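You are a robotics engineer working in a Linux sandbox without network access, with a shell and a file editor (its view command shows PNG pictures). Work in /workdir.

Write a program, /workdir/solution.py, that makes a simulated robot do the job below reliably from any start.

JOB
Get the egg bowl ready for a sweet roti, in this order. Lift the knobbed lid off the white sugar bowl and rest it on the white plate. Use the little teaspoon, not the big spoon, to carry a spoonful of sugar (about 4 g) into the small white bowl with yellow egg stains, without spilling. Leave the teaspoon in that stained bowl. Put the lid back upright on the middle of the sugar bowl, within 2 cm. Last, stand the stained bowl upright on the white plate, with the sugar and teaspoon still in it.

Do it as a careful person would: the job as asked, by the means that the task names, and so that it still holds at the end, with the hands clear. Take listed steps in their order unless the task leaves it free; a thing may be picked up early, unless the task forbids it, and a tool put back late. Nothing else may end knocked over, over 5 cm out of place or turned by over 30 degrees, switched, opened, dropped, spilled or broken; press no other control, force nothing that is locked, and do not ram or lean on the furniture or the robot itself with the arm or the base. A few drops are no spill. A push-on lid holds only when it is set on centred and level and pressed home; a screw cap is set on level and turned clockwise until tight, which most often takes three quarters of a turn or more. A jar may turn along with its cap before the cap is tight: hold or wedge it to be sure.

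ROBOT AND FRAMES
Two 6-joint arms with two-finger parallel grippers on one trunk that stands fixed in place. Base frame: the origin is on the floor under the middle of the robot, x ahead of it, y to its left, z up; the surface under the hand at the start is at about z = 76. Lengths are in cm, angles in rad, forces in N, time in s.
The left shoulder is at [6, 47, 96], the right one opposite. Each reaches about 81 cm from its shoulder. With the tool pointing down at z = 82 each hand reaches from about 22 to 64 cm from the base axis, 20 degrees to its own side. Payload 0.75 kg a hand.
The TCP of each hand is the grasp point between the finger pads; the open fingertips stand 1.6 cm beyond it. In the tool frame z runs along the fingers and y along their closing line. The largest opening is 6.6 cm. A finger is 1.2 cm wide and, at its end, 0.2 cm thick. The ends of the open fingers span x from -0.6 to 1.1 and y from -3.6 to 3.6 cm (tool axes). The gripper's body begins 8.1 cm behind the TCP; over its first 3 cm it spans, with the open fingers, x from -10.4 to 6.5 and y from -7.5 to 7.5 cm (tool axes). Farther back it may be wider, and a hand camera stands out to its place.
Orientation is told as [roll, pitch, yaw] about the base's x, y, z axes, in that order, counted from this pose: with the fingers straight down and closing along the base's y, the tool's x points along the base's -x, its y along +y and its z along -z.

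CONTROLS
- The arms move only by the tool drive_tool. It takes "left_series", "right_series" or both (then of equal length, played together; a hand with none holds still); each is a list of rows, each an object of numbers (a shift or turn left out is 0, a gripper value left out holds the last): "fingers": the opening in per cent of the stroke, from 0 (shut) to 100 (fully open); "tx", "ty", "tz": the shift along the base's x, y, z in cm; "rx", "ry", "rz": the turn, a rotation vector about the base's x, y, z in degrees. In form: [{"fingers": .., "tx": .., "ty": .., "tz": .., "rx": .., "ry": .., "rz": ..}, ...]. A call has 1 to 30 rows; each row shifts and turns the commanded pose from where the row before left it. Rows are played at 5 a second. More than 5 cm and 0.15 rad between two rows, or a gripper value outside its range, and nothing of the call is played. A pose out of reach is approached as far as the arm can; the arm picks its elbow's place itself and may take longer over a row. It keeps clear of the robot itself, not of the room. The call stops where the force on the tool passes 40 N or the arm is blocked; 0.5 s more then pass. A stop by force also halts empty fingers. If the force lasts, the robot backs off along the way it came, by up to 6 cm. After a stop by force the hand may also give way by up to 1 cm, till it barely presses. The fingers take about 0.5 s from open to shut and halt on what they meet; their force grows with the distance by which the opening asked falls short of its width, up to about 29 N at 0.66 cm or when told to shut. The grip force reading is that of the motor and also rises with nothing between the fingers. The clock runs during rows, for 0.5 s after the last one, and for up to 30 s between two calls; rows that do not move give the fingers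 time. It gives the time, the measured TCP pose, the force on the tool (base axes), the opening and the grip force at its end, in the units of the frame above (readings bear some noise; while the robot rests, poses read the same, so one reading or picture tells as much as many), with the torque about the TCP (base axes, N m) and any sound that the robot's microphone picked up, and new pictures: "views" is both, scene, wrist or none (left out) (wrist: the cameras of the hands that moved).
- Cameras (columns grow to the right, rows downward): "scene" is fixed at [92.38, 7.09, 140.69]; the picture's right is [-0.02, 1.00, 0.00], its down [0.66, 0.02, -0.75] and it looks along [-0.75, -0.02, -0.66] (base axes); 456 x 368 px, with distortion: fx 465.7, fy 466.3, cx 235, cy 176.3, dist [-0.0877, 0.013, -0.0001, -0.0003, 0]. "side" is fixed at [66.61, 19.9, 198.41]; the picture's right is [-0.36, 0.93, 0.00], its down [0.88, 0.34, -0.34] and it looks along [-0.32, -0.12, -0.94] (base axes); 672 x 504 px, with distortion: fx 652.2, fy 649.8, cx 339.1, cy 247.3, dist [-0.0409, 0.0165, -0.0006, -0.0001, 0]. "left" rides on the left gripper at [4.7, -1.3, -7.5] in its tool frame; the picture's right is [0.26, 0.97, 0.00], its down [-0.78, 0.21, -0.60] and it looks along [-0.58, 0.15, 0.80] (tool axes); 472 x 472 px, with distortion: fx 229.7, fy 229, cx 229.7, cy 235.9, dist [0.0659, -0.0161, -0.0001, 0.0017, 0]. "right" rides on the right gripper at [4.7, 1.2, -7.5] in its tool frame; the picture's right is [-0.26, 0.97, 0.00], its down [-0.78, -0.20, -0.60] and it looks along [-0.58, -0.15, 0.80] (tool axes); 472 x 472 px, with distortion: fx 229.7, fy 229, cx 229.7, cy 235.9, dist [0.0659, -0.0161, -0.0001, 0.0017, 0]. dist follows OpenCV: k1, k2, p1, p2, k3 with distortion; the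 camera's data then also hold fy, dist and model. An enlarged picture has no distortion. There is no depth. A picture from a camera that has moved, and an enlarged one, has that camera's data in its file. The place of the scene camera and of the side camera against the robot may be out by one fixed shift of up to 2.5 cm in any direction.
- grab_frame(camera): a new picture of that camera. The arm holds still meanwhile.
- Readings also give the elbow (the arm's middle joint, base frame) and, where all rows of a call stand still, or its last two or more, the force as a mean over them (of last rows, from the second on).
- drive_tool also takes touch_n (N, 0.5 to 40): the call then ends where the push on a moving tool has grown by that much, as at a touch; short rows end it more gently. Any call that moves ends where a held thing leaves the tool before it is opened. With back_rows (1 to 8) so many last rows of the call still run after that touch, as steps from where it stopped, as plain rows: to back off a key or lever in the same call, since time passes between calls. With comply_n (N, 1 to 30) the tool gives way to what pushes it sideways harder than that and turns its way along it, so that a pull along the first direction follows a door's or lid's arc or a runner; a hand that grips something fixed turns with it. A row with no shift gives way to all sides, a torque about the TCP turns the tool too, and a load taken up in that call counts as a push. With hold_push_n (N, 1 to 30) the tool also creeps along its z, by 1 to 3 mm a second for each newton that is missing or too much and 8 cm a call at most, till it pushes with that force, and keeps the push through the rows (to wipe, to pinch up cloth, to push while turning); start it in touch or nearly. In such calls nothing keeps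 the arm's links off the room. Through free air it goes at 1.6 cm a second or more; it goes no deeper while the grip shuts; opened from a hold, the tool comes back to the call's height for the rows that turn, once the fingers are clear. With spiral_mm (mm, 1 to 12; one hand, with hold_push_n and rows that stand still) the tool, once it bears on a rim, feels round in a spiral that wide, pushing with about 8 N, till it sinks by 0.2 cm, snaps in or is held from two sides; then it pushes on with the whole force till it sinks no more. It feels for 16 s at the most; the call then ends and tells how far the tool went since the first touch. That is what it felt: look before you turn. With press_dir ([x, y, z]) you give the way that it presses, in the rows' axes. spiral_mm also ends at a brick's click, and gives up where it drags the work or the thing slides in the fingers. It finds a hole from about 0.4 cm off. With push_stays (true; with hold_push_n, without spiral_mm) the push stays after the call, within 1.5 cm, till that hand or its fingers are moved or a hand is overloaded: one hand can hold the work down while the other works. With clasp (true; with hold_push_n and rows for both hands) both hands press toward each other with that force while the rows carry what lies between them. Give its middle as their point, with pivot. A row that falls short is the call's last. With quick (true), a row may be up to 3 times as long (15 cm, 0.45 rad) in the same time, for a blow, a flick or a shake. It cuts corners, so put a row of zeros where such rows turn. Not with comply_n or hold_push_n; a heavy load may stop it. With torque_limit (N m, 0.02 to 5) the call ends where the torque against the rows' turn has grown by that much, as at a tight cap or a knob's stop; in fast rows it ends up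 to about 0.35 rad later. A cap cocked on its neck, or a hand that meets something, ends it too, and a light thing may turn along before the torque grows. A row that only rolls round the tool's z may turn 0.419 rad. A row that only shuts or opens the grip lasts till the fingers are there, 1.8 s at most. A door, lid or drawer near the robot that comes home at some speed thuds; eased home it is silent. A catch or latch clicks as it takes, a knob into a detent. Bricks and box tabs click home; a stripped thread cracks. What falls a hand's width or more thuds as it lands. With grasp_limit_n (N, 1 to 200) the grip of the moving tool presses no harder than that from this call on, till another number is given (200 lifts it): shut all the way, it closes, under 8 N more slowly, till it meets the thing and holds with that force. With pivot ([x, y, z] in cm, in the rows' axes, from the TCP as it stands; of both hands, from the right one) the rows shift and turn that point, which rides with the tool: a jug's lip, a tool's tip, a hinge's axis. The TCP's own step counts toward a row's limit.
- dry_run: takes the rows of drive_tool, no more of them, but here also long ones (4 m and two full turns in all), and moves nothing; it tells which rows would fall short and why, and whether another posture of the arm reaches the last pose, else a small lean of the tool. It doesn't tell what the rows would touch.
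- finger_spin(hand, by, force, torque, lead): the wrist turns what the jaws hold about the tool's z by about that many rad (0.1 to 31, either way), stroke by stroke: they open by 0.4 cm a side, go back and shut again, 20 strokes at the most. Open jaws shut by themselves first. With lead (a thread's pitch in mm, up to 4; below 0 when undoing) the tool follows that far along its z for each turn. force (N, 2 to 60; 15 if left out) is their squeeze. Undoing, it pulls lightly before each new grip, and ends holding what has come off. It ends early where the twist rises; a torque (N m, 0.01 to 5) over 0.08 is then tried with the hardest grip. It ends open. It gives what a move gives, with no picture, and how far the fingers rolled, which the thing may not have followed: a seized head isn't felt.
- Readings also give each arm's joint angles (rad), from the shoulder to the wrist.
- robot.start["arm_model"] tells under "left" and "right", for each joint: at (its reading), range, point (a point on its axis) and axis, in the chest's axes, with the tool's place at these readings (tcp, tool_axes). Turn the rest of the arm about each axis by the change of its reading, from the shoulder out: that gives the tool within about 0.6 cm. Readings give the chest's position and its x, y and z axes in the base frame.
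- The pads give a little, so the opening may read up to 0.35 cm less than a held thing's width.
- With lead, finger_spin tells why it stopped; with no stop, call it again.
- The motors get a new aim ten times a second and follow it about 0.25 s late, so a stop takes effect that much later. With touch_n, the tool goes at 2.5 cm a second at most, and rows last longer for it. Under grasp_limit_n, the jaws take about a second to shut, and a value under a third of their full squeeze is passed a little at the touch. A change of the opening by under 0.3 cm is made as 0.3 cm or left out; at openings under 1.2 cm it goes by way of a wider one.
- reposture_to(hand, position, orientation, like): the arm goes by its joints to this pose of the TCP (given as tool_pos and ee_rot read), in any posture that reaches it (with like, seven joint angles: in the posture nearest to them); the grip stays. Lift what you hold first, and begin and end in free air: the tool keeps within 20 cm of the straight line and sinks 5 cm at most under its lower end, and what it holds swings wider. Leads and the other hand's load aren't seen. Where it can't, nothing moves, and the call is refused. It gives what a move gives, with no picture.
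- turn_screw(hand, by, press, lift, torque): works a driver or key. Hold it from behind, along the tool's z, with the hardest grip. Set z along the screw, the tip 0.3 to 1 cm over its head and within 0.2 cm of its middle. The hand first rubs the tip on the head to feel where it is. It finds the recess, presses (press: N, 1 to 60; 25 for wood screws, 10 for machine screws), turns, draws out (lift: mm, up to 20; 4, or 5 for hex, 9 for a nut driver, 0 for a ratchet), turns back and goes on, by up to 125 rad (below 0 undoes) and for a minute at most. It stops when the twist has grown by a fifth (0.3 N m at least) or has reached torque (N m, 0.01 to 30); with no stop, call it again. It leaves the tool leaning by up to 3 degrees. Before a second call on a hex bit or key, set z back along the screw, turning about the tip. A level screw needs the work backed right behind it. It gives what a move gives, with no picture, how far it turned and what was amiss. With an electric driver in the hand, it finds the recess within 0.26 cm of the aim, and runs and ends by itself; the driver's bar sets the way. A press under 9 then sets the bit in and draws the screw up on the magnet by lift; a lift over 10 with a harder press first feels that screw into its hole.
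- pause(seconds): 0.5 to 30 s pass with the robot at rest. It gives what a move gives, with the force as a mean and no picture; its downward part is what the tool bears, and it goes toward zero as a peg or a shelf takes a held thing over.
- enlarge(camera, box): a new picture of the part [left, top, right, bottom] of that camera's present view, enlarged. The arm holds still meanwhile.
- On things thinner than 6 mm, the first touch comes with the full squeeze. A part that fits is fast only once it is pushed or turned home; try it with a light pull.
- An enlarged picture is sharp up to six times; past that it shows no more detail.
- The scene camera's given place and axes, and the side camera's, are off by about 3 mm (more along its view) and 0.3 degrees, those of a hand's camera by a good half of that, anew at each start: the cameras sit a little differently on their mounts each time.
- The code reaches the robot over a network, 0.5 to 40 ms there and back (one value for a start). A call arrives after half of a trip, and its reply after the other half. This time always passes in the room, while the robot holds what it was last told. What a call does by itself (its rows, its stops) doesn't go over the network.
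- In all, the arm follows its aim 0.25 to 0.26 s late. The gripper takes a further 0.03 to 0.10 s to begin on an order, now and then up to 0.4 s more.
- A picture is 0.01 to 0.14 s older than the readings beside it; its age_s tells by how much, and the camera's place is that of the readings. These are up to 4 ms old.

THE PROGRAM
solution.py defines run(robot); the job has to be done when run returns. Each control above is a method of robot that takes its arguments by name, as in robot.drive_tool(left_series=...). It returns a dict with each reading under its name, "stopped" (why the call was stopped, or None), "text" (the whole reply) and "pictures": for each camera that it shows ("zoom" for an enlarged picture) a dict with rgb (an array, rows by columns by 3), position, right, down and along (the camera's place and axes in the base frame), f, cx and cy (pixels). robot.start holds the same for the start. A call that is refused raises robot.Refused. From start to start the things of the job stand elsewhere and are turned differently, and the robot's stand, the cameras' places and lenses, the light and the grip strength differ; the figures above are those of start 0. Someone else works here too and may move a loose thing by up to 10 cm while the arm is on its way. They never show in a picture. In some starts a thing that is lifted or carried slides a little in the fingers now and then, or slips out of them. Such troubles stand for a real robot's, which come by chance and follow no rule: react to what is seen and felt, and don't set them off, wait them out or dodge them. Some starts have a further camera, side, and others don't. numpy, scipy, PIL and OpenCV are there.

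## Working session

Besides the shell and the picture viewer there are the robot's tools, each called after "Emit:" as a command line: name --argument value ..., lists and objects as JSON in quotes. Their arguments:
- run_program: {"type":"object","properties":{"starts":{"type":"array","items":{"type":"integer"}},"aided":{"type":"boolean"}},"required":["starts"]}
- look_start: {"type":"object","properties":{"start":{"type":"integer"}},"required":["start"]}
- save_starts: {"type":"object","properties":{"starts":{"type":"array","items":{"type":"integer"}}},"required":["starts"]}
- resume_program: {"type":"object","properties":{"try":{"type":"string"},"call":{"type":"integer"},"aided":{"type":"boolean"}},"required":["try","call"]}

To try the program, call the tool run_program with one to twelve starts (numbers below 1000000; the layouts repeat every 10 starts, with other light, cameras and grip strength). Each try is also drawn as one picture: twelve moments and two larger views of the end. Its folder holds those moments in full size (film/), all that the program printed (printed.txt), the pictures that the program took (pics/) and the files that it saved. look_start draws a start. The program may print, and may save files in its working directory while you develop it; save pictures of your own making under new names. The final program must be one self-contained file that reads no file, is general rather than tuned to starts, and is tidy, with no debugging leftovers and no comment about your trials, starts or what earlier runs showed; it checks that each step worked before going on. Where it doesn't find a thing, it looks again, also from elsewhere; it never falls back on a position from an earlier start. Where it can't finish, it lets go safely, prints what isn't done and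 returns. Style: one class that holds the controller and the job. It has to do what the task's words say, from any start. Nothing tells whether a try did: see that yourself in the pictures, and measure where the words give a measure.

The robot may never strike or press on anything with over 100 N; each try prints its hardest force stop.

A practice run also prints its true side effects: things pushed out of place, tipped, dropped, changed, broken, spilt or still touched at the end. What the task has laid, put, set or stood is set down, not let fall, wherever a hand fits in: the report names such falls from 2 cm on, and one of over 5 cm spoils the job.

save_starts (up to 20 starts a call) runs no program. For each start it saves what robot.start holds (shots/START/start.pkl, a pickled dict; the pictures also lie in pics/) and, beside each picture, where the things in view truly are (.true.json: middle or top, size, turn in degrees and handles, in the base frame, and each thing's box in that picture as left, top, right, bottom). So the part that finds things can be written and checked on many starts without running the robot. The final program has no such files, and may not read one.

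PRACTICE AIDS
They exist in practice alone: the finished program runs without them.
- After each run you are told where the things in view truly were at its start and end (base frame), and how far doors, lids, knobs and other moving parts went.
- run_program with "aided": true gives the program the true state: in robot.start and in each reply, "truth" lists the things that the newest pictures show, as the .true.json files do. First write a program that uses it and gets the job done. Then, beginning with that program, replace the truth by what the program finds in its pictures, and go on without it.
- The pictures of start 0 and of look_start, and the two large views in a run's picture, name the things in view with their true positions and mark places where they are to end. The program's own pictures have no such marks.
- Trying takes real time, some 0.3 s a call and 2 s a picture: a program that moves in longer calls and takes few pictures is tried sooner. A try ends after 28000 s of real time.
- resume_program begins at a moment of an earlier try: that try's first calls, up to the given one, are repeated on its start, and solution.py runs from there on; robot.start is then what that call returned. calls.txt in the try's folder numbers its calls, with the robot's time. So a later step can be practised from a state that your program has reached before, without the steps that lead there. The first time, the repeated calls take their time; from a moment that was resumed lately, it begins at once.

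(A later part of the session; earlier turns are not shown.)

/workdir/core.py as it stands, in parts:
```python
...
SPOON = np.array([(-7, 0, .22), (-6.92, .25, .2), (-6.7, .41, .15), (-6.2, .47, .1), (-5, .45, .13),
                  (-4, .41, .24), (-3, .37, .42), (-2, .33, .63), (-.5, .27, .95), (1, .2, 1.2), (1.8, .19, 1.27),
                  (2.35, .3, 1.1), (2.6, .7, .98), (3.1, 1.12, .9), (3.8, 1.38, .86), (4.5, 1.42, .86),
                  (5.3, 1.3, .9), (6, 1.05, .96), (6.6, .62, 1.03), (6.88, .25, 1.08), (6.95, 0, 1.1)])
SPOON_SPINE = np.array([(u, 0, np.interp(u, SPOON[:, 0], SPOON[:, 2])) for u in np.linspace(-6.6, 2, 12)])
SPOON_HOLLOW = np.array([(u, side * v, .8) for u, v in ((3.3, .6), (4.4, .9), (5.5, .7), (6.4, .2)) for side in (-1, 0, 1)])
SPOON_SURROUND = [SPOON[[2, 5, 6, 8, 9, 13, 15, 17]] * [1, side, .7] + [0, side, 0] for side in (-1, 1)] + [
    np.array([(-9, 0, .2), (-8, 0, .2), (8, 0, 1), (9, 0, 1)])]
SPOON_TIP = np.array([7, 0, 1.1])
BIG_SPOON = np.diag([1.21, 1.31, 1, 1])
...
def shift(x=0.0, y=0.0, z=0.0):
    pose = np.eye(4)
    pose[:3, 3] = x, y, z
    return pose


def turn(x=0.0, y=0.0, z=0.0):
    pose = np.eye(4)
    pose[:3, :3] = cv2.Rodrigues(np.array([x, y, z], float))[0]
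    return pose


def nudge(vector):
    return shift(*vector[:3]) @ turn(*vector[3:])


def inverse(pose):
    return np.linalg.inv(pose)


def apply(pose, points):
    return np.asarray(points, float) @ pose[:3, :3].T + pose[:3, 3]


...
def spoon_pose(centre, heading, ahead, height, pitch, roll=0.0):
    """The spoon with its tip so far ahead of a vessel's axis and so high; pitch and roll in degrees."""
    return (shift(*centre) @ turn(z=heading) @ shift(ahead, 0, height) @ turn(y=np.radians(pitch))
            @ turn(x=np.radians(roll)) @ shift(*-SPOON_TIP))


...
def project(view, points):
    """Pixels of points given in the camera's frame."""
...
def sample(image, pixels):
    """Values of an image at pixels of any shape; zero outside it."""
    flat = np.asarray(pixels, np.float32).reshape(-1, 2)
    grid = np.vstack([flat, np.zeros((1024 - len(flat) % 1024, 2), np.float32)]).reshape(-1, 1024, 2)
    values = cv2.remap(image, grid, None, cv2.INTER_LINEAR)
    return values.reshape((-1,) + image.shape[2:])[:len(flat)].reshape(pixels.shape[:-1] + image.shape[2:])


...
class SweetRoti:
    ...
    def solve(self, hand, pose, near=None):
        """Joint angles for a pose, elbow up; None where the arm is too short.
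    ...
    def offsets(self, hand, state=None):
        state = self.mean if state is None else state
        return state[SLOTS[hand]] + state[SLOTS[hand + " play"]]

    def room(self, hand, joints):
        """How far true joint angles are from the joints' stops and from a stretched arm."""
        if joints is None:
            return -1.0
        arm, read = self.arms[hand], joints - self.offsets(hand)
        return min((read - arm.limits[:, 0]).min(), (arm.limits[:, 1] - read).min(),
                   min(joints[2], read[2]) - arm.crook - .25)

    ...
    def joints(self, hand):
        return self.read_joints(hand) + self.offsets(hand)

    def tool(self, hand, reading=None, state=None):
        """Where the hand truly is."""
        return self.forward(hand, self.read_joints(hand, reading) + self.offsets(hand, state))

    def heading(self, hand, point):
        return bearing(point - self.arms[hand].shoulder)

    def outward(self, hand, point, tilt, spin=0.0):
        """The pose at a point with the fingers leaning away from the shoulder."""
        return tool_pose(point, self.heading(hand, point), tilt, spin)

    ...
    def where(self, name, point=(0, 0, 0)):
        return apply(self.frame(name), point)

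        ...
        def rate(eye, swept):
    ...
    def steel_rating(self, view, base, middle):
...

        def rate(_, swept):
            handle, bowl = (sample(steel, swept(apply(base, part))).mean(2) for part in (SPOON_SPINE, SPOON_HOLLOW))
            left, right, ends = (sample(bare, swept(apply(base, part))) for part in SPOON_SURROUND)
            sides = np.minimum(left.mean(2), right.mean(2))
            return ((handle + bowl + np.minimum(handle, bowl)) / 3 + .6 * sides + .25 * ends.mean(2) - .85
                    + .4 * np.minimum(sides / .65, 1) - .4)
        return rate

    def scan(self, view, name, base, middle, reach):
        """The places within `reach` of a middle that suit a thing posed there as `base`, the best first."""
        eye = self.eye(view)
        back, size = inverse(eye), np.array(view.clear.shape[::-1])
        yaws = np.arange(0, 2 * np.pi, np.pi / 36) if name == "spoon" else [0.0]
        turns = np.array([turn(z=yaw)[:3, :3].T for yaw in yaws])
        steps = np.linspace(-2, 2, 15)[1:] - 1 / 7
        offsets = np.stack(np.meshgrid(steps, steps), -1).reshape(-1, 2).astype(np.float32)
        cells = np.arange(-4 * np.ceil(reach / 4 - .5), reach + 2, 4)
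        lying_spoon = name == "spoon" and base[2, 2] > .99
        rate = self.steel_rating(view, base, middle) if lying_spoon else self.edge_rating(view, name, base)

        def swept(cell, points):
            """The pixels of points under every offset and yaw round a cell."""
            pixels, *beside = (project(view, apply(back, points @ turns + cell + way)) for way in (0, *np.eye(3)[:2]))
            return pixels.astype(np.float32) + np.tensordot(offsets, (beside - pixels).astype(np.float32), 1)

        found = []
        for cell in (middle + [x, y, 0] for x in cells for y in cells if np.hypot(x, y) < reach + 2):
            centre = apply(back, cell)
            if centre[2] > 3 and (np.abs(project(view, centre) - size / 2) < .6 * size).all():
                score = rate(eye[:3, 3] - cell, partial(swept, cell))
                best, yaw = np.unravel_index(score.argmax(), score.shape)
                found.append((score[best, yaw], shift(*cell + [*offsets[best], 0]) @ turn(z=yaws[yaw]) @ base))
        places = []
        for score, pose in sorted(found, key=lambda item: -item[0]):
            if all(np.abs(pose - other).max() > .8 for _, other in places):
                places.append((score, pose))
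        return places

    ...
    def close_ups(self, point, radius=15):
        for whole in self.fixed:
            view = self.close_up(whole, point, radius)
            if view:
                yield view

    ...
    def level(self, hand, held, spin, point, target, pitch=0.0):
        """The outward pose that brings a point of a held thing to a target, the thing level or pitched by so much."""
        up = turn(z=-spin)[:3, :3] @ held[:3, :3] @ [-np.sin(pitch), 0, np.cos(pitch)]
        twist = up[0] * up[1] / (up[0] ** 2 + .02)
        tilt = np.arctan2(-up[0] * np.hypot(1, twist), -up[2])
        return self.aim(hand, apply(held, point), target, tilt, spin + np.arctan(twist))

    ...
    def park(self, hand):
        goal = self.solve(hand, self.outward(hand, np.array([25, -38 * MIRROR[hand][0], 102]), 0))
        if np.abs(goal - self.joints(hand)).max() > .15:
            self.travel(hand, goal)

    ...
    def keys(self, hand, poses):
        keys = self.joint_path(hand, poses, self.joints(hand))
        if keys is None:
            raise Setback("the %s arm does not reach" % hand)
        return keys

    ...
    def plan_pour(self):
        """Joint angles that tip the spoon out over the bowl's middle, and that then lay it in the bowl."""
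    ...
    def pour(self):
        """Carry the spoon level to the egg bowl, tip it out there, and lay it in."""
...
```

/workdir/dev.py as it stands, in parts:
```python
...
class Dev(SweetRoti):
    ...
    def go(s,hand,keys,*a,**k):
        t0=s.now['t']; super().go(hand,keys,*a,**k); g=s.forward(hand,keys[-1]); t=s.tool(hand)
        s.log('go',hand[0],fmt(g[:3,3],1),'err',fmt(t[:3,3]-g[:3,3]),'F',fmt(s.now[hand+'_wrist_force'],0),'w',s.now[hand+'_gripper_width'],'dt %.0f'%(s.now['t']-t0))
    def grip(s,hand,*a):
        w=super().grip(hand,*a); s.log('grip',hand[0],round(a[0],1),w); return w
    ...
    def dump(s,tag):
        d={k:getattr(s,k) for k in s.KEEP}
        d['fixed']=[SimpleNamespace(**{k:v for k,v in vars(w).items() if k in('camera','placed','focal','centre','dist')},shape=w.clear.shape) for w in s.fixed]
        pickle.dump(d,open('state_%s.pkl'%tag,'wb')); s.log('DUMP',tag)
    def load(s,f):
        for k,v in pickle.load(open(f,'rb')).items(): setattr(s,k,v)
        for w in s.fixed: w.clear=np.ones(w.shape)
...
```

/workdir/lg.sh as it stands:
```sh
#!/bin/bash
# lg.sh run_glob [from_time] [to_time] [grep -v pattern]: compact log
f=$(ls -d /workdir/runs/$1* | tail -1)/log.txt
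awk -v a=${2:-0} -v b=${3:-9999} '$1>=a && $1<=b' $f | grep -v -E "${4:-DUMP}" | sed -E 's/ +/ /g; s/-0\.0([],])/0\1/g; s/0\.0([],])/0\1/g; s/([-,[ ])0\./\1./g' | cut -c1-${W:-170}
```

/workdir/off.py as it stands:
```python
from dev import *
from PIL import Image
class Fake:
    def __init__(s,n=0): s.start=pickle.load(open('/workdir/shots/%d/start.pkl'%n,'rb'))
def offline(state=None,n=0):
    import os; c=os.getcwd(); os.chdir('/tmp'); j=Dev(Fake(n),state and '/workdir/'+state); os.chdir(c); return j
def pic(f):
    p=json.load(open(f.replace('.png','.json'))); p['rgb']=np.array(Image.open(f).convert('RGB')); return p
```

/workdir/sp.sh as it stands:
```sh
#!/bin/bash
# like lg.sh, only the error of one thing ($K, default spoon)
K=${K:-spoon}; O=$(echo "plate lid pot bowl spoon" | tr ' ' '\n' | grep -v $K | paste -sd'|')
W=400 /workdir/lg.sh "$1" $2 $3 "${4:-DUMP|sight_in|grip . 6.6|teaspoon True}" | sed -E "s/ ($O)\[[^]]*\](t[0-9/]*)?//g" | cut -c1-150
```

View /workdir/pics/a.png

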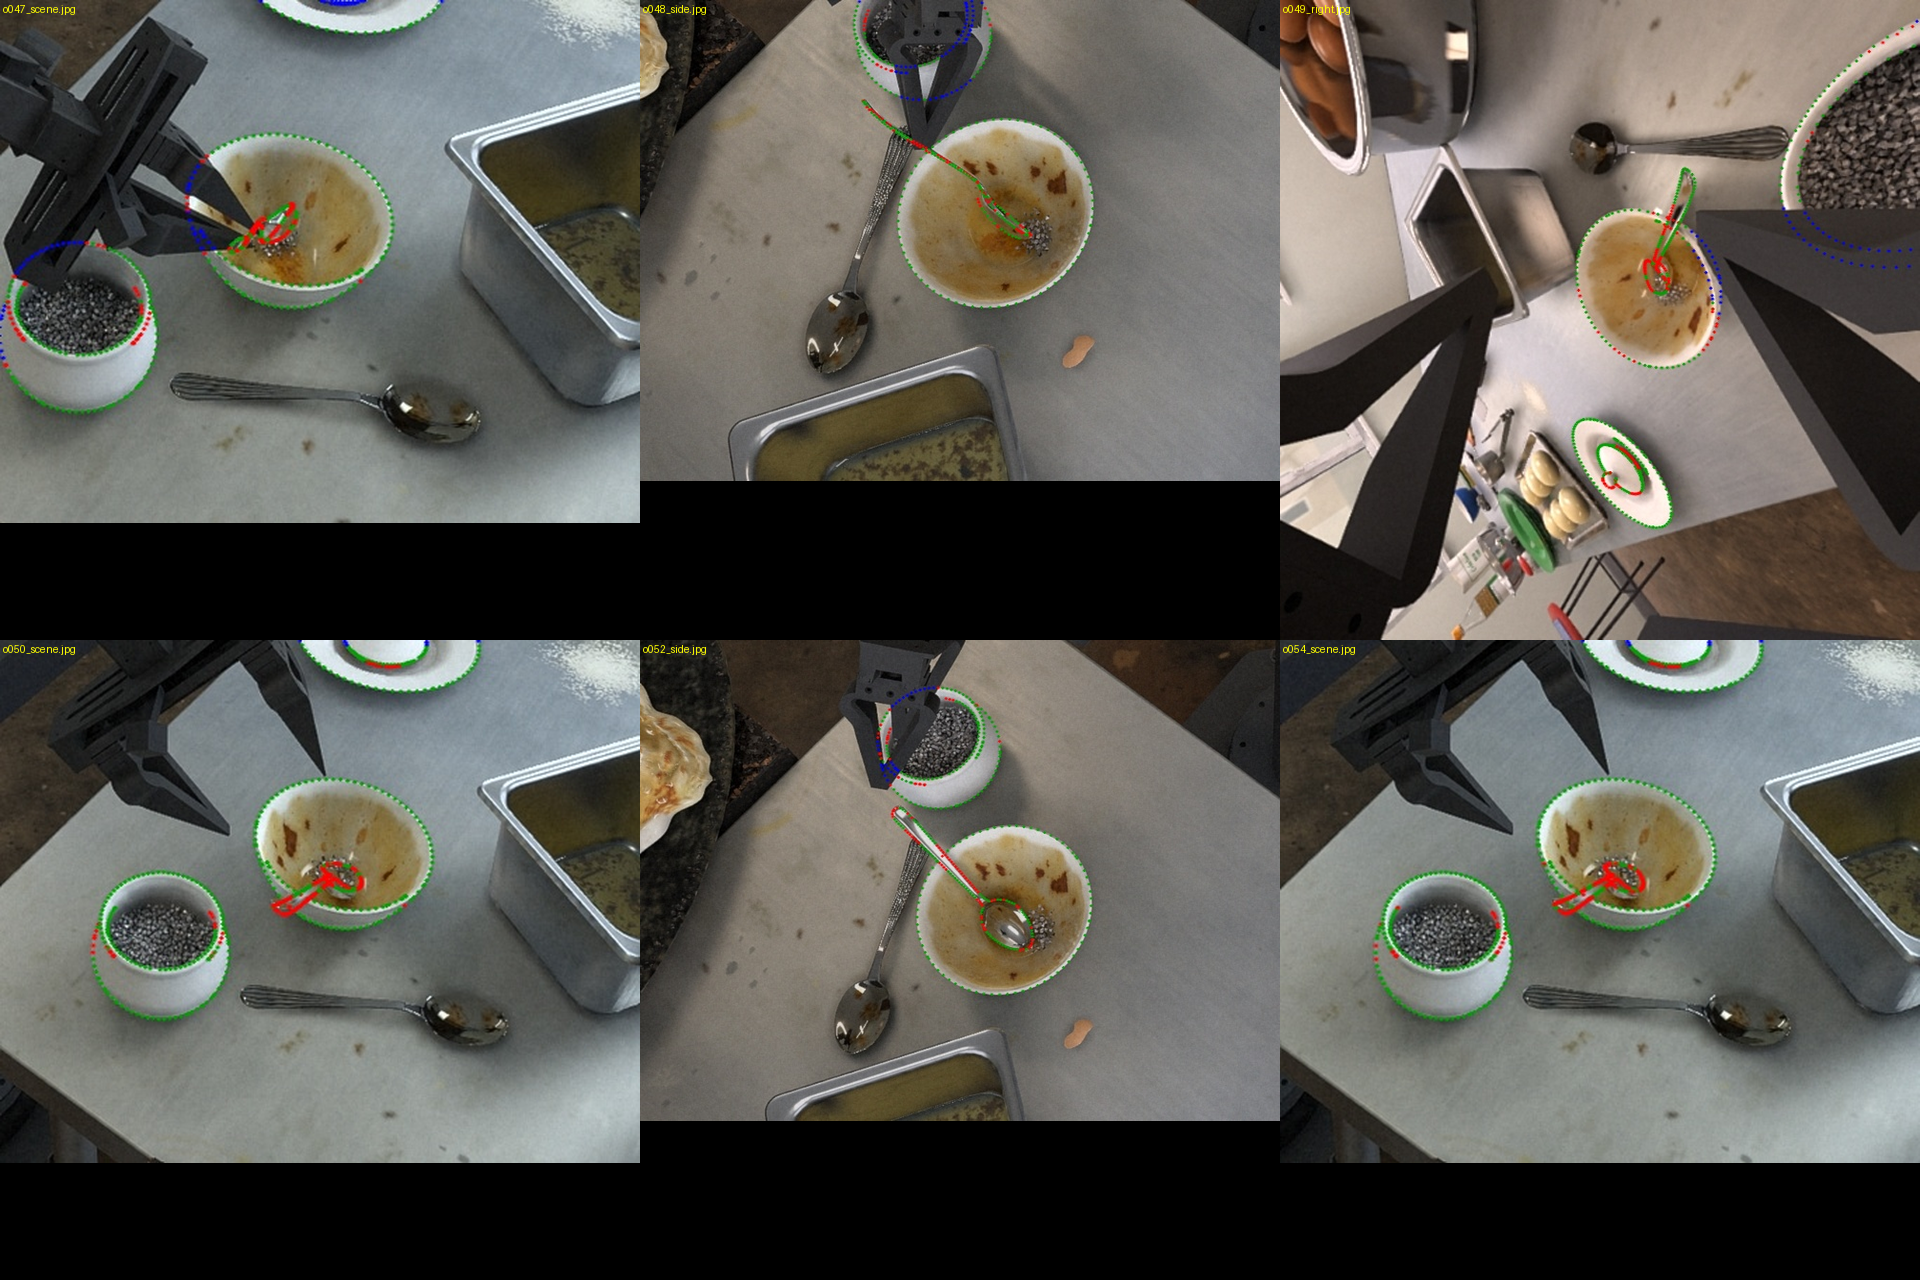

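```bash
cd /workdir && for n in 1 7; do echo == $n; t=$(grep lay_spoon runs/018_start$n/log.txt | head -1 | awk '{print $1}'); ./sp.sh 018_start$n $(python3 -c "print($t-1)") $(python3 -c "print($t+12)") | head -16; done; for n in 4 6 8 9; do echo == $n; grep -E "SETBACK|> (turn|pick|scoop|pour)" runs/018_start$n/log.txt | cut -c1-90 | head -14; done
```

```text
== 1
 138.3 go r [54.7,-3.0,85.7] err [.03,-.06,-.08] F [0,2.0,3.0] w .68 dt 11
 138.3 > lay_spoon 1.9102280627445904 -55.0
 138.3 obs 40 right bowl .58/33 spoon .57/39 st 2.4 | spoon[-.3,.3,0]t79/81
 138.3 obs 41 scene bowl .93/112 pot .60/121 -plate .99/14 spoon .59/155 st 2.6 | spoon[-.3,.1,.1]t82/81
 138.3 obs 42 side bowl .89/68 pot .47/56 plate .89/19 spoon .55/155 st 1.2 | spoon[-.5,.2,0]t83/81
 138.3 SETBACK lay_spoon the right arm does not reach
 138.3 > regroup
 141.5 obs 43 scene bowl .96/112 lid .94/98 pot .63/134 plate .99/72 spoon .56/155 st .8 | spoon[-.4,.2,.1]t82/81
 141.5 > add_sugar
 141.5 > pour
 141.5 obs 44 scene bowl .94/111 lid .99/27 pot .60/124 plate .99/22 spoon .65/155 st .6 | spoon[-.3,.2,.1]t82/81
 148.1 go r [54.4,-2.9,91.8] err [-.04,.1,.14] F [0,2.0,-6.0] w .68 dt 7
 148.1 SETBACK pour the right arm does not reach
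 148.1 > regroup
== 7
 211.0 go r [50.5,-8.0,85.8] err [-.06,.07,.03] F [2.0,3.0,6.0] w .65 dt 14
 211.0 > lay_spoon 1.9068245657494411 -35.0
 211.0 obs 58 right bowl .73/28 -spoon .37/31 st 1.3 | spoon[-.1,-.2,0]t81/82
 211.0 obs 59 scene bowl .73/50 pot .61/81 plate .99/24 spoon .45/153 st .7 | spoon[0,-.1,0]t82/82
 211.0 obs 60 side bowl .81/74 pot .51/119 plate .96/16 spoon .60/155 st 1.0 | spoon[0,-.1,-.1]t83/82
 211.0 SETBACK lay_spoon the right arm does not reach
 211.0 > regroup
 214.1 obs 61 scene bowl .65/50 lid .73/101 pot .63/85 plate .94/73 spoon .47/153 st .6 | spoon[0,0,-.1]t83/81
 214.1 > add_sugar
 214.1 > pour
 214.1 obs 62 scene bowl .76/50 -lid .99/11 pot .59/81 plate .99/25 spoon .47/153 st .5 | spoon[0,0,-.1]t83/81
 217.8 go r [50.6,-8.3,91.8] err [.06,.02,.02] F [2.0,1.0,-6.0] w .65 dt 4
 217.8 SETBACK pour the right arm does not reach
 217.8 > regroup
 220.1 obs 63 scene bowl .55/48 lid .73/101 pot .67/163 plate .94/73 spoon .47/153 st .7 | spoon[-.2,.1,-.1]t83/82
 220.1 > add_sugar
== 4
  10.2  > pick right lid [0.8] 0.0
  54.8   > turn_spoon
  54.8    SETBACK turn_spoon there is no room to turn the teaspoon round
== 6
  11.9  > pick left lid [0.91] 0.0
  63.0   > turn_spoon
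  63.0    > pick right spoon [-0.6,0.3,0.0] 0
  97.3   > pick right spoon [-2.8,0.73]
 115.8  > scoop
 145.4  > pour
 175.8   > pick right spoon [-2.8,0.73]
 196.3    SETBACK pick the fingers missed the teaspoon
 204.4   > pick right spoon [-2.8,0.73]
 226.8    SETBACK pick the fingers missed the teaspoon
 235.1   > pick right spoon [-2.8,0.84]
 257.5    SETBACK pick the fingers missed the teaspoon
 265.7   > pick right spoon [-2.8,0.84]
 286.4    SETBACK pick the fingers missed the teaspoon
== 8
  11.2  > pick left lid [0.91] 0.0
  59.6   > turn_spoon
  59.6    > pick right spoon [-0.6,0.0,0.0] 0
  74.7     SETBACK pick the teaspoon is not where it was
== 9
  10.7  > pick left lid [0.8] 0.0
  64.5   > turn_spoon
  64.5    > pick right spoon [-0.6,0.3,0.0] 0
  92.1     SETBACK pick the fingers missed the teaspoon
 100.3   > turn_spoon
 100.3    SETBACK turn_spoon the teaspoon is out of reach
 105.2   > turn_spoon
 105.2    SETBACK turn_spoon the teaspoon is out of reach
 108.8   > turn_spoon
 108.8    SETBACK turn_spoon the teaspoon is out of reach
 112.5   > turn_spoon
 112.5    SETBACK turn_spoon the teaspoon is out of reach
 116.1   > turn_spoon
 116.1    SETBACK turn_spoon the teaspoon is out of reach
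```

```bash
cd /workdir && tail -3 runs/018_start8/log.txt | cut -c1-200; cat runs/018_start8/printed.txt | tail -5; ls runs/018_start1/*.pkl runs/018_start7/*.pkl; cat > t8.py <<'E'
from off import *
import glob
np.set_printoptions(precision=2,suppress=True,linewidth=150)
for n in (1,7,0,5,2):
    fs=sorted(glob.glob('runs/018_start%d/state_*pour.pkl'%n))
    j=offline(fs[0],n)
    held=j.things['spoon'].pose@nudge(j.mean[SLOTS['spoon']]); 
    j.in_hand=lambda h:held
    b=j.where('bowl'); hd=j.heading('right',b)
    j.joints=lambda h:j.solve('right',j.level('right',held,0,SPOON_TIP,b+apply(turn(z=hd),(2.3,0,9))))
    keys,(h,roll)=j.plan_pour()
    print(n,'bowl',b,'swing %.2f roll %d'%(h-hd,roll),'limits',j.arms['right'].limits.T if n==1 else '', 'off',j.offsets('right'))
    lay=[spoon_pose(b,h,.7,z,44,roll)@inverse(held) for z in (2.3,1.3)]
    for k in [j.joints('right')]+keys[::3]+[j.solve('right',p,keys[-1]) for p in lay]: print('   ',k,'%.2f'%j.room('right',k))
E
python3 t8.py
```

```text
  85.4 > regroup
  87.6  grip l 6.6 6.61
  93.2 go r [25.0,-38.0,102.0] err [-0.16,-0.0,-0.07] F [9.0,6.0,4.0] w 6.61 dt 6
Setback: 100.15151515151516 is not a number from 0 to 100.
Setback: 100.15151515151516 is not a number from 0 to 100.
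Setback: 100.15151515151516 is not a number from 0 to 100.
Setback: 100.15151515151516 is not a number from 0 to 100.
Stopped because 100.15151515151516 is not a number from 0 to 100. Not done: carry a spoonful of sugar into the egg bowl and leave the teaspoon there; put the lid back on the sugar bowl; stand the egg bowl on the plate; make sure that everything is in its place.
runs/018_start1/state_01move.pkl
runs/018_start1/state_02add_sugar.pkl
runs/018_start1/state_03scoop.pkl
runs/018_start1/state_04pour.pkl
runs/018_start1/state_05add_sugar.pkl
runs/018_start1/state_06pour.pkl
runs/018_start1/state_07add_sugar.pkl
runs/018_start1/state_08pour.pkl
runs/018_start1/state_09add_sugar.pkl
runs/018_start1/state_10pour.pkl
runs/018_start1/state_11add_sugar.pkl
runs/018_start1/state_12pour.pkl
runs/018_start1/state_13add_sugar.pkl
runs/018_start1/state_14pour.pkl
runs/018_start7/state_01move.pkl
runs/018_start7/state_02add_sugar.pkl
runs/018_start7/state_03add_sugar.pkl
runs/018_start7/state_04scoop.pkl
runs/018_start7/state_05pour.pkl
runs/018_start7/state_06add_sugar.pkl
runs/018_start7/state_07pour.pkl
runs/018_start7/state_08add_sugar.pkl
runs/018_start7/state_09pour.pkl
runs/018_start7/state_10add_sugar.pkl
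runs/018_start7/state_11pour.pkl
runs/018_start7/state_12add_sugar.pkl
runs/018_start7/state_13pour.pkl
runs/018_start7/state_14move.pkl
runs/018_start7/state_15move.pkl
runs/018_start7/state_16move.pkl
runs/018_start7/state_17move.pkl
1 bowl [53.69  3.13 76.  ] swing 1.10 roll -55 limits [[-3.05 -1.82  0.03 -3.05 -1.83 -3.05]
 [ 3.05  1.22  3.11  3.05  2.2   3.05]] off [ 0.01  0.01 -0.01 -0.03  0.02  0.06]
    [0.81 0.64 1.48 0.   0.33 0.  ] 0.59
    [ 0.82  0.67  1.41 -0.05  0.43  0.05] 0.56
    [ 0.83  0.76  1.19 -0.16  0.74 -0.15] 0.47
    [ 0.85  0.79  1.18 -0.46  0.69 -0.58] 0.44
    [ 0.7   0.75  1.45 -0.96 -0.13 -1.14] 0.48
    [ 0.76  0.79  1.2  -0.24  0.46 -1.63] 0.44
    [ 0.76  0.8   1.2  -0.25  0.44 -1.62] 0.43
7 bowl [49.18 -1.99 76.  ] swing 1.10 roll -35 limits  off [ 0.01 -0.   -0.   -0.03  0.01  0.05]
    [ 0.81  0.45  1.84 -0.    0.13 -0.  ] 0.77
    [ 0.81  0.47  1.79 -0.01  0.23 -0.01] 0.75
    [ 0.82  0.53  1.61 -0.17  0.53 -0.15] 0.69
    [ 0.84  0.56  1.59 -0.55  0.51 -0.48] 0.66
    [ 0.67  0.57  1.78 -0.62 -0.25 -1.53] 0.65
    [ 0.76  0.67  1.3  -0.19  0.75 -1.46] 0.55
    [ 0.76  0.69  1.31 -0.2   0.73 -1.45] 0.53
0 bowl [49.12 -1.52 76.  ] swing 1.10 roll -35 limits  off [ 0.01  0.01 -0.03 -0.01  0.02  0.04]
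    [ 0.81  0.45  1.83 -0.    0.14  0.01] 0.78
    [ 0.81  0.48  1.78  0.    0.24 -0.02] 0.76
    [ 0.82  0.54  1.6  -0.17  0.54 -0.15] 0.69
    [ 0.84  0.57  1.58 -0.54  0.53 -0.49] 0.66
    [ 0.68  0.58  1.77 -0.61 -0.24 -1.53] 0.66
    [ 0.76  0.69  1.27 -0.2   0.77 -1.45] 0.55
    [ 0.76  0.7   1.28 -0.2   0.74 -1.44] 0.53
5 bowl [49.44  3.22 76.  ] swing 0.70 roll -55 limits  off [-0.02  0.01 -0.01  0.04 -0.01  0.03]
    [ 0.85  0.55  1.67 -0.    0.14 -0.04] 0.68
    [ 0.87  0.58  1.61 -0.16  0.25  0.14] 0.65
    [ 0.9   0.65  1.42 -0.27  0.56 -0.  ] 0.58
    [ 0.95  0.7   1.36 -0.63  0.66 -0.25] 0.53
    [ 0.9   0.65  1.65 -1.98  0.3   0.17] 0.58
    [ 0.91  0.69  1.38 -0.69  0.56 -0.86] 0.54
    [ 0.91  0.71  1.39 -0.72  0.54 -0.83] 0.52
2 bowl [49.13 -1.56 76.  ] swing 0.70 roll -55 limits  off [-0.    0.01 -0.01  0.    0.02 -0.04]
    [ 0.8   0.45  1.83  0.    0.16 -0.04] 0.78
    [ 0.83  0.47  1.78 -0.16  0.26  0.15] 0.76
    [ 0.86  0.54  1.6  -0.31  0.57  0.05] 0.69
    [ 0.92  0.59  1.55 -0.72  0.67 -0.12] 0.64
    [ 0.87  0.56  1.83 -2.12  0.43  0.35] 0.67
    [ 0.89  0.58  1.59 -0.9   0.56 -0.62] 0.65
    [ 0.89  0.6   1.59 -0.93  0.55 -0.59] 0.63
```

```bash
cd /workdir && cat > solution.py <<'E'
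from dev import *
def run(robot):
    j=Dev(robot); j.park('left'); out=[]
    for tilt,spin,p in ((0,0,(36,-12,96)),(0,np.pi/2,(36,-12,96)),(0,-.8,(36,-12,96)),(0,.8,(36,-12,96)),(1.3,0,(42,-5,100)),(1.3,np.pi/2,(42,-5,100)),(1.3,-np.pi/2,(42,-5,100)),(1.3,2.9,(42,-5,100))):
        j.go('right',[j.solve('right',j.outward('right',np.array(p,float),tilt,spin))],4)
        if len(out)==0: j.grip('right',2.6)
        for v in j.close_ups(apply(j.tool('right'),(0,0,-9)),16):
            out.append((v.camera,v.placed,v.focal,v.centre,v.image.astype(np.uint8),j.tool('right')))
    pickle.dump(out,open('grip.pkl','wb'))
E
echo "import sys; sys.path.insert(0,'/workdir')" | cat - solution.py > s.tmp && mv s.tmp solution.py
```

```text
(no output)
```

Emit:
run_program --starts '[6]' --aided true

```text
start 6: the program ran to its end; ended at 47 s after 29 calls; force stops 0; side effects: none; picture: runs/019_start6/film.png
truly, at the start (base frame, cm): sugar bowl lid middle [43.0, -15.0, 83.6], turned 90.0 degrees; used plate middle [41.3, 22.6, 77.0], turned 150.0 degrees; teaspoon middle [32.3, -0.3, 76.7], turned 86.0 degrees; sugar bowl middle [43.0, -15.0, 79.2], turned 90.0 degrees; small white bowl middle [49.0, -1.9, 79.1], turned 90.0 degrees; eggshell chip middle [52.0, 6.6, 76.2], turned 90.0 degrees; steel spoon middle [55.4, -8.8, 76.7], turned 27.0 degrees
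truly, at the end (base frame, cm): sugar bowl lid middle [43.0, -15.0, 83.6], turned 90.0 degrees; used plate middle [41.3, 22.6, 77.0], turned 150.0 degrees; teaspoon middle [32.3, -0.3, 76.7], turned 86.0 degrees; sugar bowl middle [43.0, -15.0, 79.2], turned 90.0 degrees; small white bowl middle [49.0, -1.9, 79.1], turned 90.0 degrees; steel spoon middle [55.4, -8.8, 76.7], turned 27.0 degrees; eggshell chip middle [52.0, 6.6, 76.2], turned 90.0 degrees; dough ball middle [39.5, 49.1, 78.1]; square steel pan middle [66.0, 7.4, 81.0], turned 56.0 degrees; dough ball middle [39.2, 57.6, 78.1]; dough ball middle [47.9, 49.5, 78.1]; dough tray middle [43.5, 58.0, 76.9], turned 92.0 degrees; dough ball middle [47.6, 58.0, 78.1]; blue paper slip middle [71.4, 6.5, 76.0], its own corners [[72.1, 3.5, 76.0], [73.2, 9.1, 76.0], [70.7, 9.5, 76.0], [69.6, 3.9, 76.0]], 100% lying open; big-blistered roti middle [62.3, -33.2, 80.4]; dough ball middle [39.0, 66.2, 78.1]
```

```bash
cd /workdir && cat > t9.py <<'E'
from dev import *
import sys
D=pickle.load(open('runs/019_start6/grip.pkl','rb'))
BOX=eval(sys.argv[1]) if len(sys.argv)>1 else [(-10.4,6.5,-7.5,7.5,-11.1,-8.1)]
ims=[]
for cam,placed,f,c,im,T in D:
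    if cam!=(sys.argv[2] if len(sys.argv)>2 else 'scene'): continue
    im=(255*(im[...,::-1]/255.)**.55).astype(np.uint8); v=SimpleNamespace(focal=f,centre=c,dist=np.zeros(5)); E=inverse(shift(0,0,2.2)@placed)@T
    for k,(x0,x1,y0,y1,z0,z1) in enumerate(BOX):
        P=np.array(list(product((x0,x1),(y0,y1),(z0,z1)))); px=project(v,apply(E,P)).round().astype(int)
        for a in range(8):
            for b in (1,2,4):
                if not a&b: cv2.line(im,tuple(px[a]),tuple(px[a|b]),[(0,0,255),(0,200,0),(255,0,0),(0,200,255),(255,0,255),(255,255,0)][k%6],1,cv2.LINE_AA)
    px=project(v,apply(E,[(0,0,0),(3,0,0)])).round().astype(int); cv2.arrowedLine(im,tuple(px[0]),tuple(px[1]),(0,0,255),2)
    s=480/max(im.shape[:2]); im=cv2.resize(im,None,fx=s,fy=s,interpolation=cv2.INTER_AREA); o=np.zeros((480,480,3),np.uint8); o[:im.shape[0],:im.shape[1]]=im; ims.append(o)
while len(ims)%4: ims.append(ims[0]*0)
cv2.imwrite('pics/a.png',np.vstack([np.hstack(ims[i:i+4]) for i in range(0,len(ims),4)]))
print([d[0] for d in D])
E
python3 t9.py
```

```text
['scene', 'side', 'scene', 'side', 'scene', 'side', 'scene', 'side', 'scene', 'side', 'scene', 'side', 'scene', 'side', 'scene', 'side']
```

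View /workdir/pics/a.png

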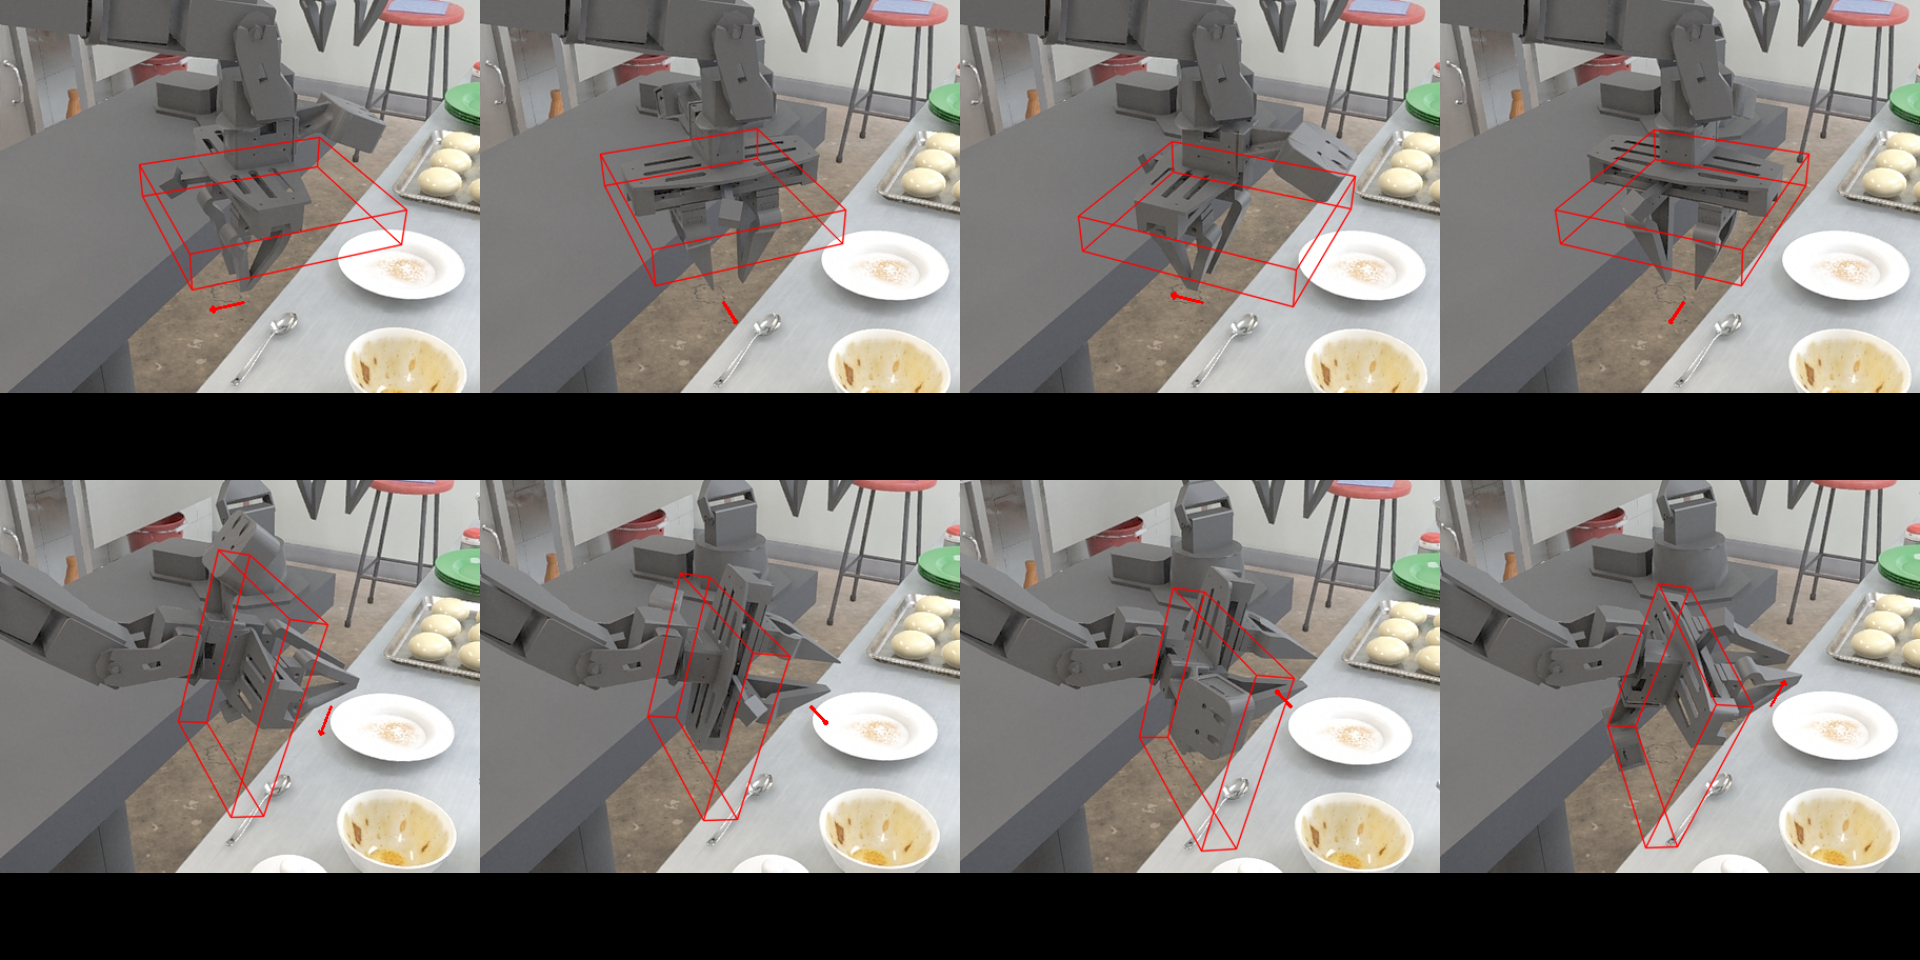

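```bash
cd /workdir && sed -i 's/shift(0,0,2.2)@placed/shift(0,0,-2.0)@placed/' t9.py && python3 t9.py "[(-2.9,2.9,-7.5,7.5,-11.1,-8.1),(2.9,6.5,-2.5,2.5,-11.1,-7),(-11,-2.9,-2.8,2.8,-16,-8.1),(-3,3.5,-3.5,3.5,-22,-11.1)]"
```

```text
['scene', 'side', 'scene', 'side', 'scene', 'side', 'scene', 'side', 'scene', 'side', 'scene', 'side', 'scene', 'side', 'scene', 'side']
```

View /workdir/pics/a.png

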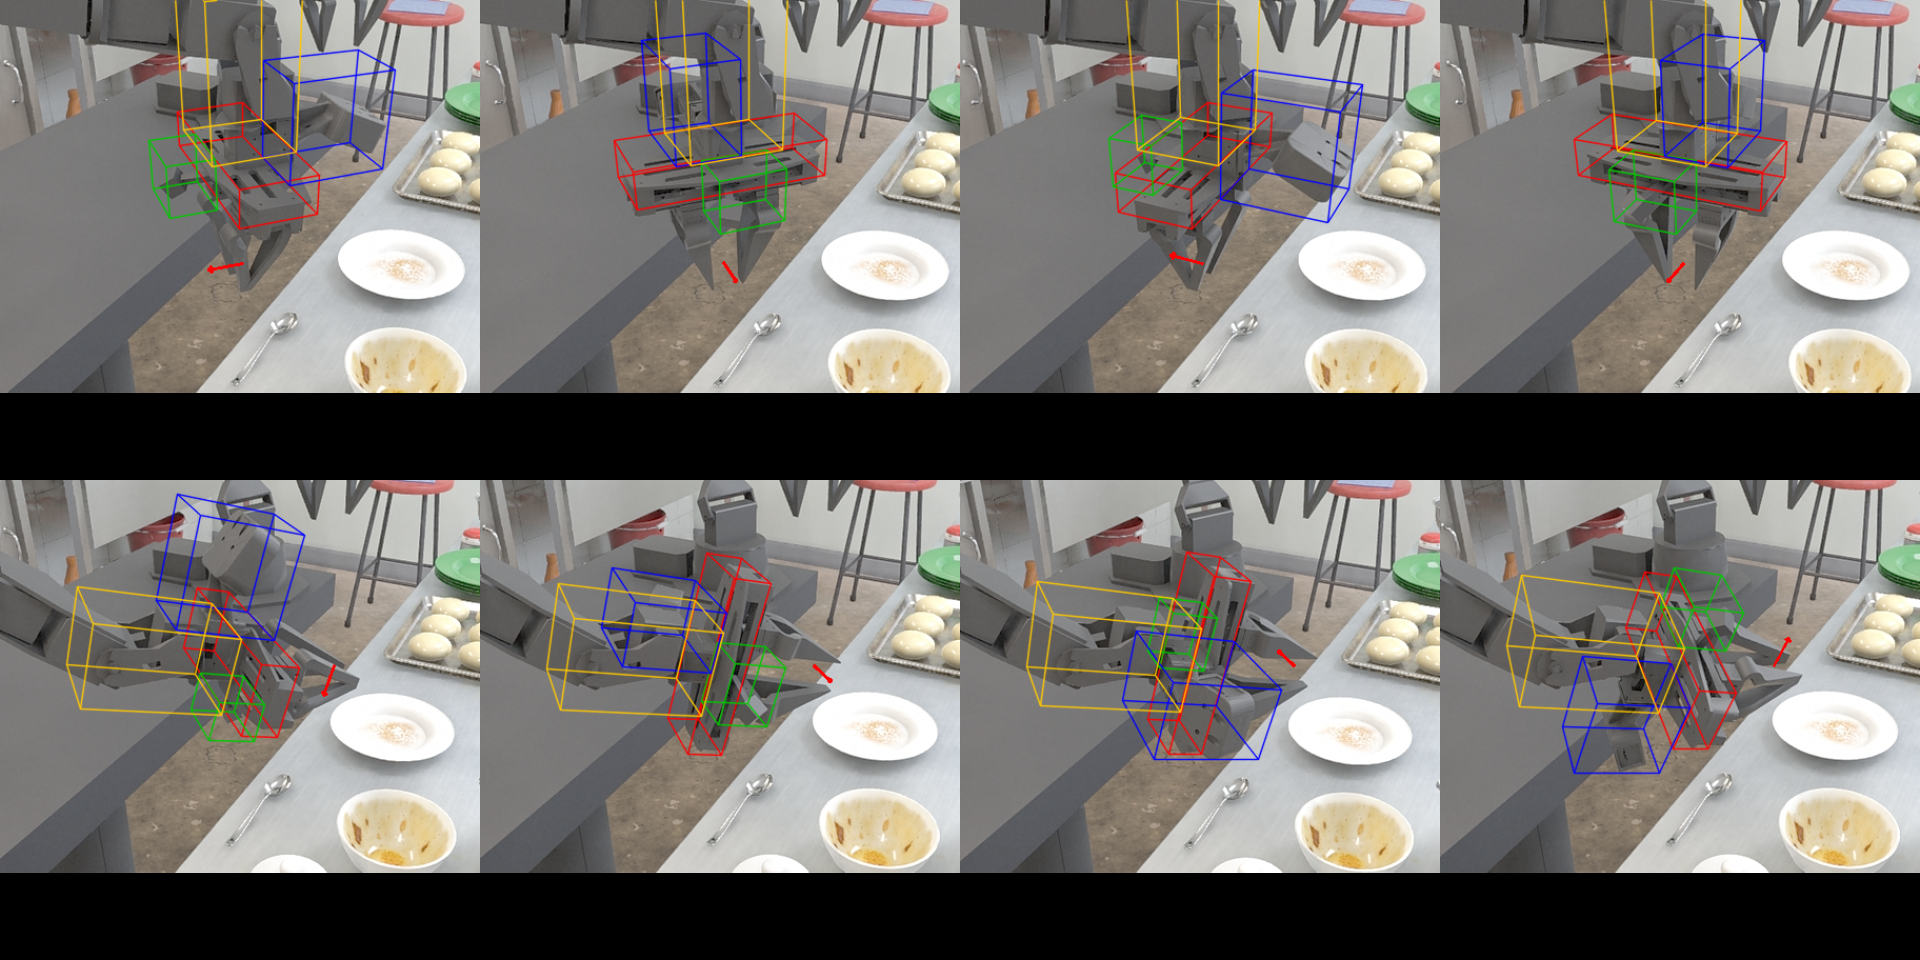

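```bash
cd /workdir
cp core.py core_v3.py; cat t2.py | head -20; python3 t5.py 2,3
```

```text
from off import *
import core
cv2.setNumThreads(1)
def load(n):
    D,T=pickle.load(open(f'/workdir/runs/016_start{n}/data.pkl','rb')); return D,T
def mkview(j,d):
    if d[0] in HANDS: j.now=d[1]
    return j.view(d[0],d[2])
if __name__=='__main__':
  core.LAM=float(sys.argv[2])
  for k in map(int,sys.argv[1].split(',')):
   for n in range(20,32):
    D,T=load(n); j=offline(None,0); v=mkview(j,D[k]); t0=time.time()
    j.put('spoon',np.eye(4),[.4,.4,.01,0,0,.05]); c=np.array(T['teaspoon']['centre']); yaw=T['teaspoon'].get('turn',T['teaspoon'].get('yaw'))
    P=j.scan(v,'spoon',np.eye(4),np.r_[c[:2]+1,TABLE] if k in(2,3) else WORK_MIDDLE,16 if k in (2,3) else 40)
    t=[(s,p) for s,p in P if np.linalg.norm(p[:2,3]-c[:2])<6]; f=[(s,p) for s,p in P if np.linalg.norm(p[:2,3]-c[:2])>=6]
    o='%d %d'%(k,n)
    for s,p in t[:1]+f[:2]:
        j.put('spoon',p,[.4,.4,.01,0,0,.05]); ft=j.fit(v,['spoon']); big=j.scan(v,'spoon',BIG_SPOON,np.r_[p[:2,3],TABLE],3)
        o+=' | %.2f b%.2f m%.2f %s %d'%(s,big[0][0] if big else 0,ft.match['spoon'] if ft else 0,fmt(p[:2,3]-c[:2],0),np.degrees(wrap(bearing(p[:,0])-np.radians(yaw))))
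k2 tea    77+53(  2)  79+57( -7)  81+52( -5)  45+56(-10)  74+60(-16)  71+69(-19)  80+57(-11)  50+61(-12)  60+62(-14)  58+55( -9)  81+57(-16)  84+63(-15)
   false  40+24(  0)  38+20(  0)  36+25(  0)  20+50(  0)  23+46(  0)  21+25(  0)  26+38(  0)  18+22(  0)   7+32(  0)  21+33(  0)  24+37(  0)  37+28(  0)
   big   -18+30(  5) -34+39(-13) -27+30( -2) -30+28(  1)  11+16(  8)  12+19(  3) -66+25(  3) -61+32(  5) -71+19(  4)  12+39(  6)  38+38( 31) -42+30(  3) 24s
k3 tea    76+55(-10)  83+63(-15)  79+63(-13)  44+75(-29)  67+74(-28)  76+73(-17)  73+51( -3)  45+69(-17)  59+69(-20)  69+56(-10)  83+56(-10)  74+75(-24)
   false  26+34(  0)  34+32(  0)  33+33(  0)  22+18(  0)  48+38(  0)  51+45(  0)  30+40(  0)  19+25(  0)  19+30(  0)  15+21(  0)  34+26(  0)  34+28(  0)
   big   -57+23(  2) -11+30( -4)  13+18(  2) -22+30(-12)  -4+15( 16) -57+ 8( 10) -32+48(-19) -57+19(  7) -11+12(  9)  20+46( -3)  33+40( 22)  -3+24(  5) 26s
```

```bash
cd /workdir && python3 - <<'E'
s=open('core.py').read()
old=s[s.index("        def rate(_, swept):\n            handle, bowl"):s.index("    def scan(")]
new='''        def rate(_, swept):
            handle, bowl, ends = (sample(steel, swept(apply(base, part))).mean(2)
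                                  for part in (SPOON_SPINE, SPOON_HOLLOW, SPOON_BEYOND))
            sides = np.minimum(*(sample(bare, swept(apply(base, part))).mean(2) for part in SPOON_SIDES))
            return (handle + bowl + np.minimum(handle, bowl)) / 3 + A * np.minimum(sides / B, 1) - A - C * ends
        return rate

'''
s=s.replace(old,new)
old=s[s.index("SPOON_SURROUND ="):s.index("SPOON_TIP =")]
s=s.replace(old,'''SPOON_SIDES = [SPOON[[2, 5, 6, 8, 9, 13, 15, 17]] * [1, side, .7] + [0, side, 0] for side in (-1, 1)]
SPOON_BEYOND = np.array([(-9, 0, .2), (-8, 0, .2), (8, 0, 1), (9, 0, 1)])
A,B,C=.8,.7,.25
''')
open('core.py','w').write(s)
E
python3 t5.py 2,3 > /tmp/a.txt & python3 t5.py 0,1 > /tmp/b.txt; wait; cat /tmp/a.txt /tmp/b.txt
```

```text
k2 tea    82+53(  2)  86+51( -2)  88+52( -5)  69+56(-12)  86+59(-16)  88+69(-18)  89+57(-11)  71+61(-12)  76+62(-15)  75+55( -7)  88+56(-14)  88+62(-14)
   false  45+33(  0)  35+26(  0)  42+40(  0)  28+42(  0)  39+35(  0)  51+50(  0)  34+43(  0)  32+30(  0)  29+37(  0)  37+39(  0)  39+20(  0)  36+28(  0)
   big    22+44( -9)  -5+39(-13)  26+28(  6)  -0+30( -1)  41+33( -3)  32+13( 10) -38+37(-16) -25+33( -1) -43+19(  6)  53+39(  7)  72+38( 33)   1+30(  3) 49s
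k3 tea    86+56(-11)  89+63(-15)  88+64(-14)  69+75(-29)  76+74(-27)  84+74(-18)  83+51( -2)  73+69(-17)  72+69(-20)  82+57(-11)  89+56(-11)  84+75(-23)
   false  37+47(  0)  33+35(  0)  44+29(  0)  31+24(  0)  64+38(  0)  82+45(  0)  41+42(  0)  28+42(  0)  34+30(  0)  39+35(  0)  37+33(  0)  47+39(  0)
   big   -28+23(  2)  31+30( -0)  31+33(-12)  20+43(-25)  22+29( -6) -28+ 8( 11)  10+48(-12) -20+34( -8)  10+36(-14)  60+46( -3)  72+44( 20)  25+24(  2) 51s
k0 tea    72+52( -9)  84+67(-19)  89+60(-16)  75+66(-13)  86+74(-25)  78+49( -4)  89+64(-23)  68+48( -2)  77+58(-10)  74+55( -4)  89+69(-16)  91+75(-17)
   false  65+47(  0)  58+64(  0)  42+38(  0)  49+39(  0)  64+39(  0)  47+46(  0)  45+62(  0)  40+53(  0)  63+26(  0)  42+40(  0)  60+47(  0)  35+35(  0)
   big    72+52(  5)  48+44(-13)  77+53( 12)  71+48( 21)  72+50( 26)  57+57(  1)  63+37( 21)  71+46( 13)  40+25(  8)  70+45( 25)  81+49( 19)  56+34( 31) 61s
k1 tea    88+65(-15)  89+65(-17)  87+69(-16)  61+66(-21)  76+56(-10)  80+69(-11)  87+60(-16)  71+55( -3)  77+61( -8)  79+65(-17)  88+63( -9)  91+65(-16)
   false  43+45(  0)  54+53(  0)  49+37(  0)  65+57(  0)  64+35(  0)  56+33(  0)  56+55(  0)  61+32(  0)  54+23(  0)  63+53(  0)  70+52(  0)  42+28(  0)
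   big    35+16( -1)  55+36( 22)  37+25( 33)  70+41( 25)  85+37( 23)  36+35( -5)  83+45( 17)  74+55(  8)  75+36( 22)  72+46( 17)  72+40( 14)  79+47( 29) 53s
```

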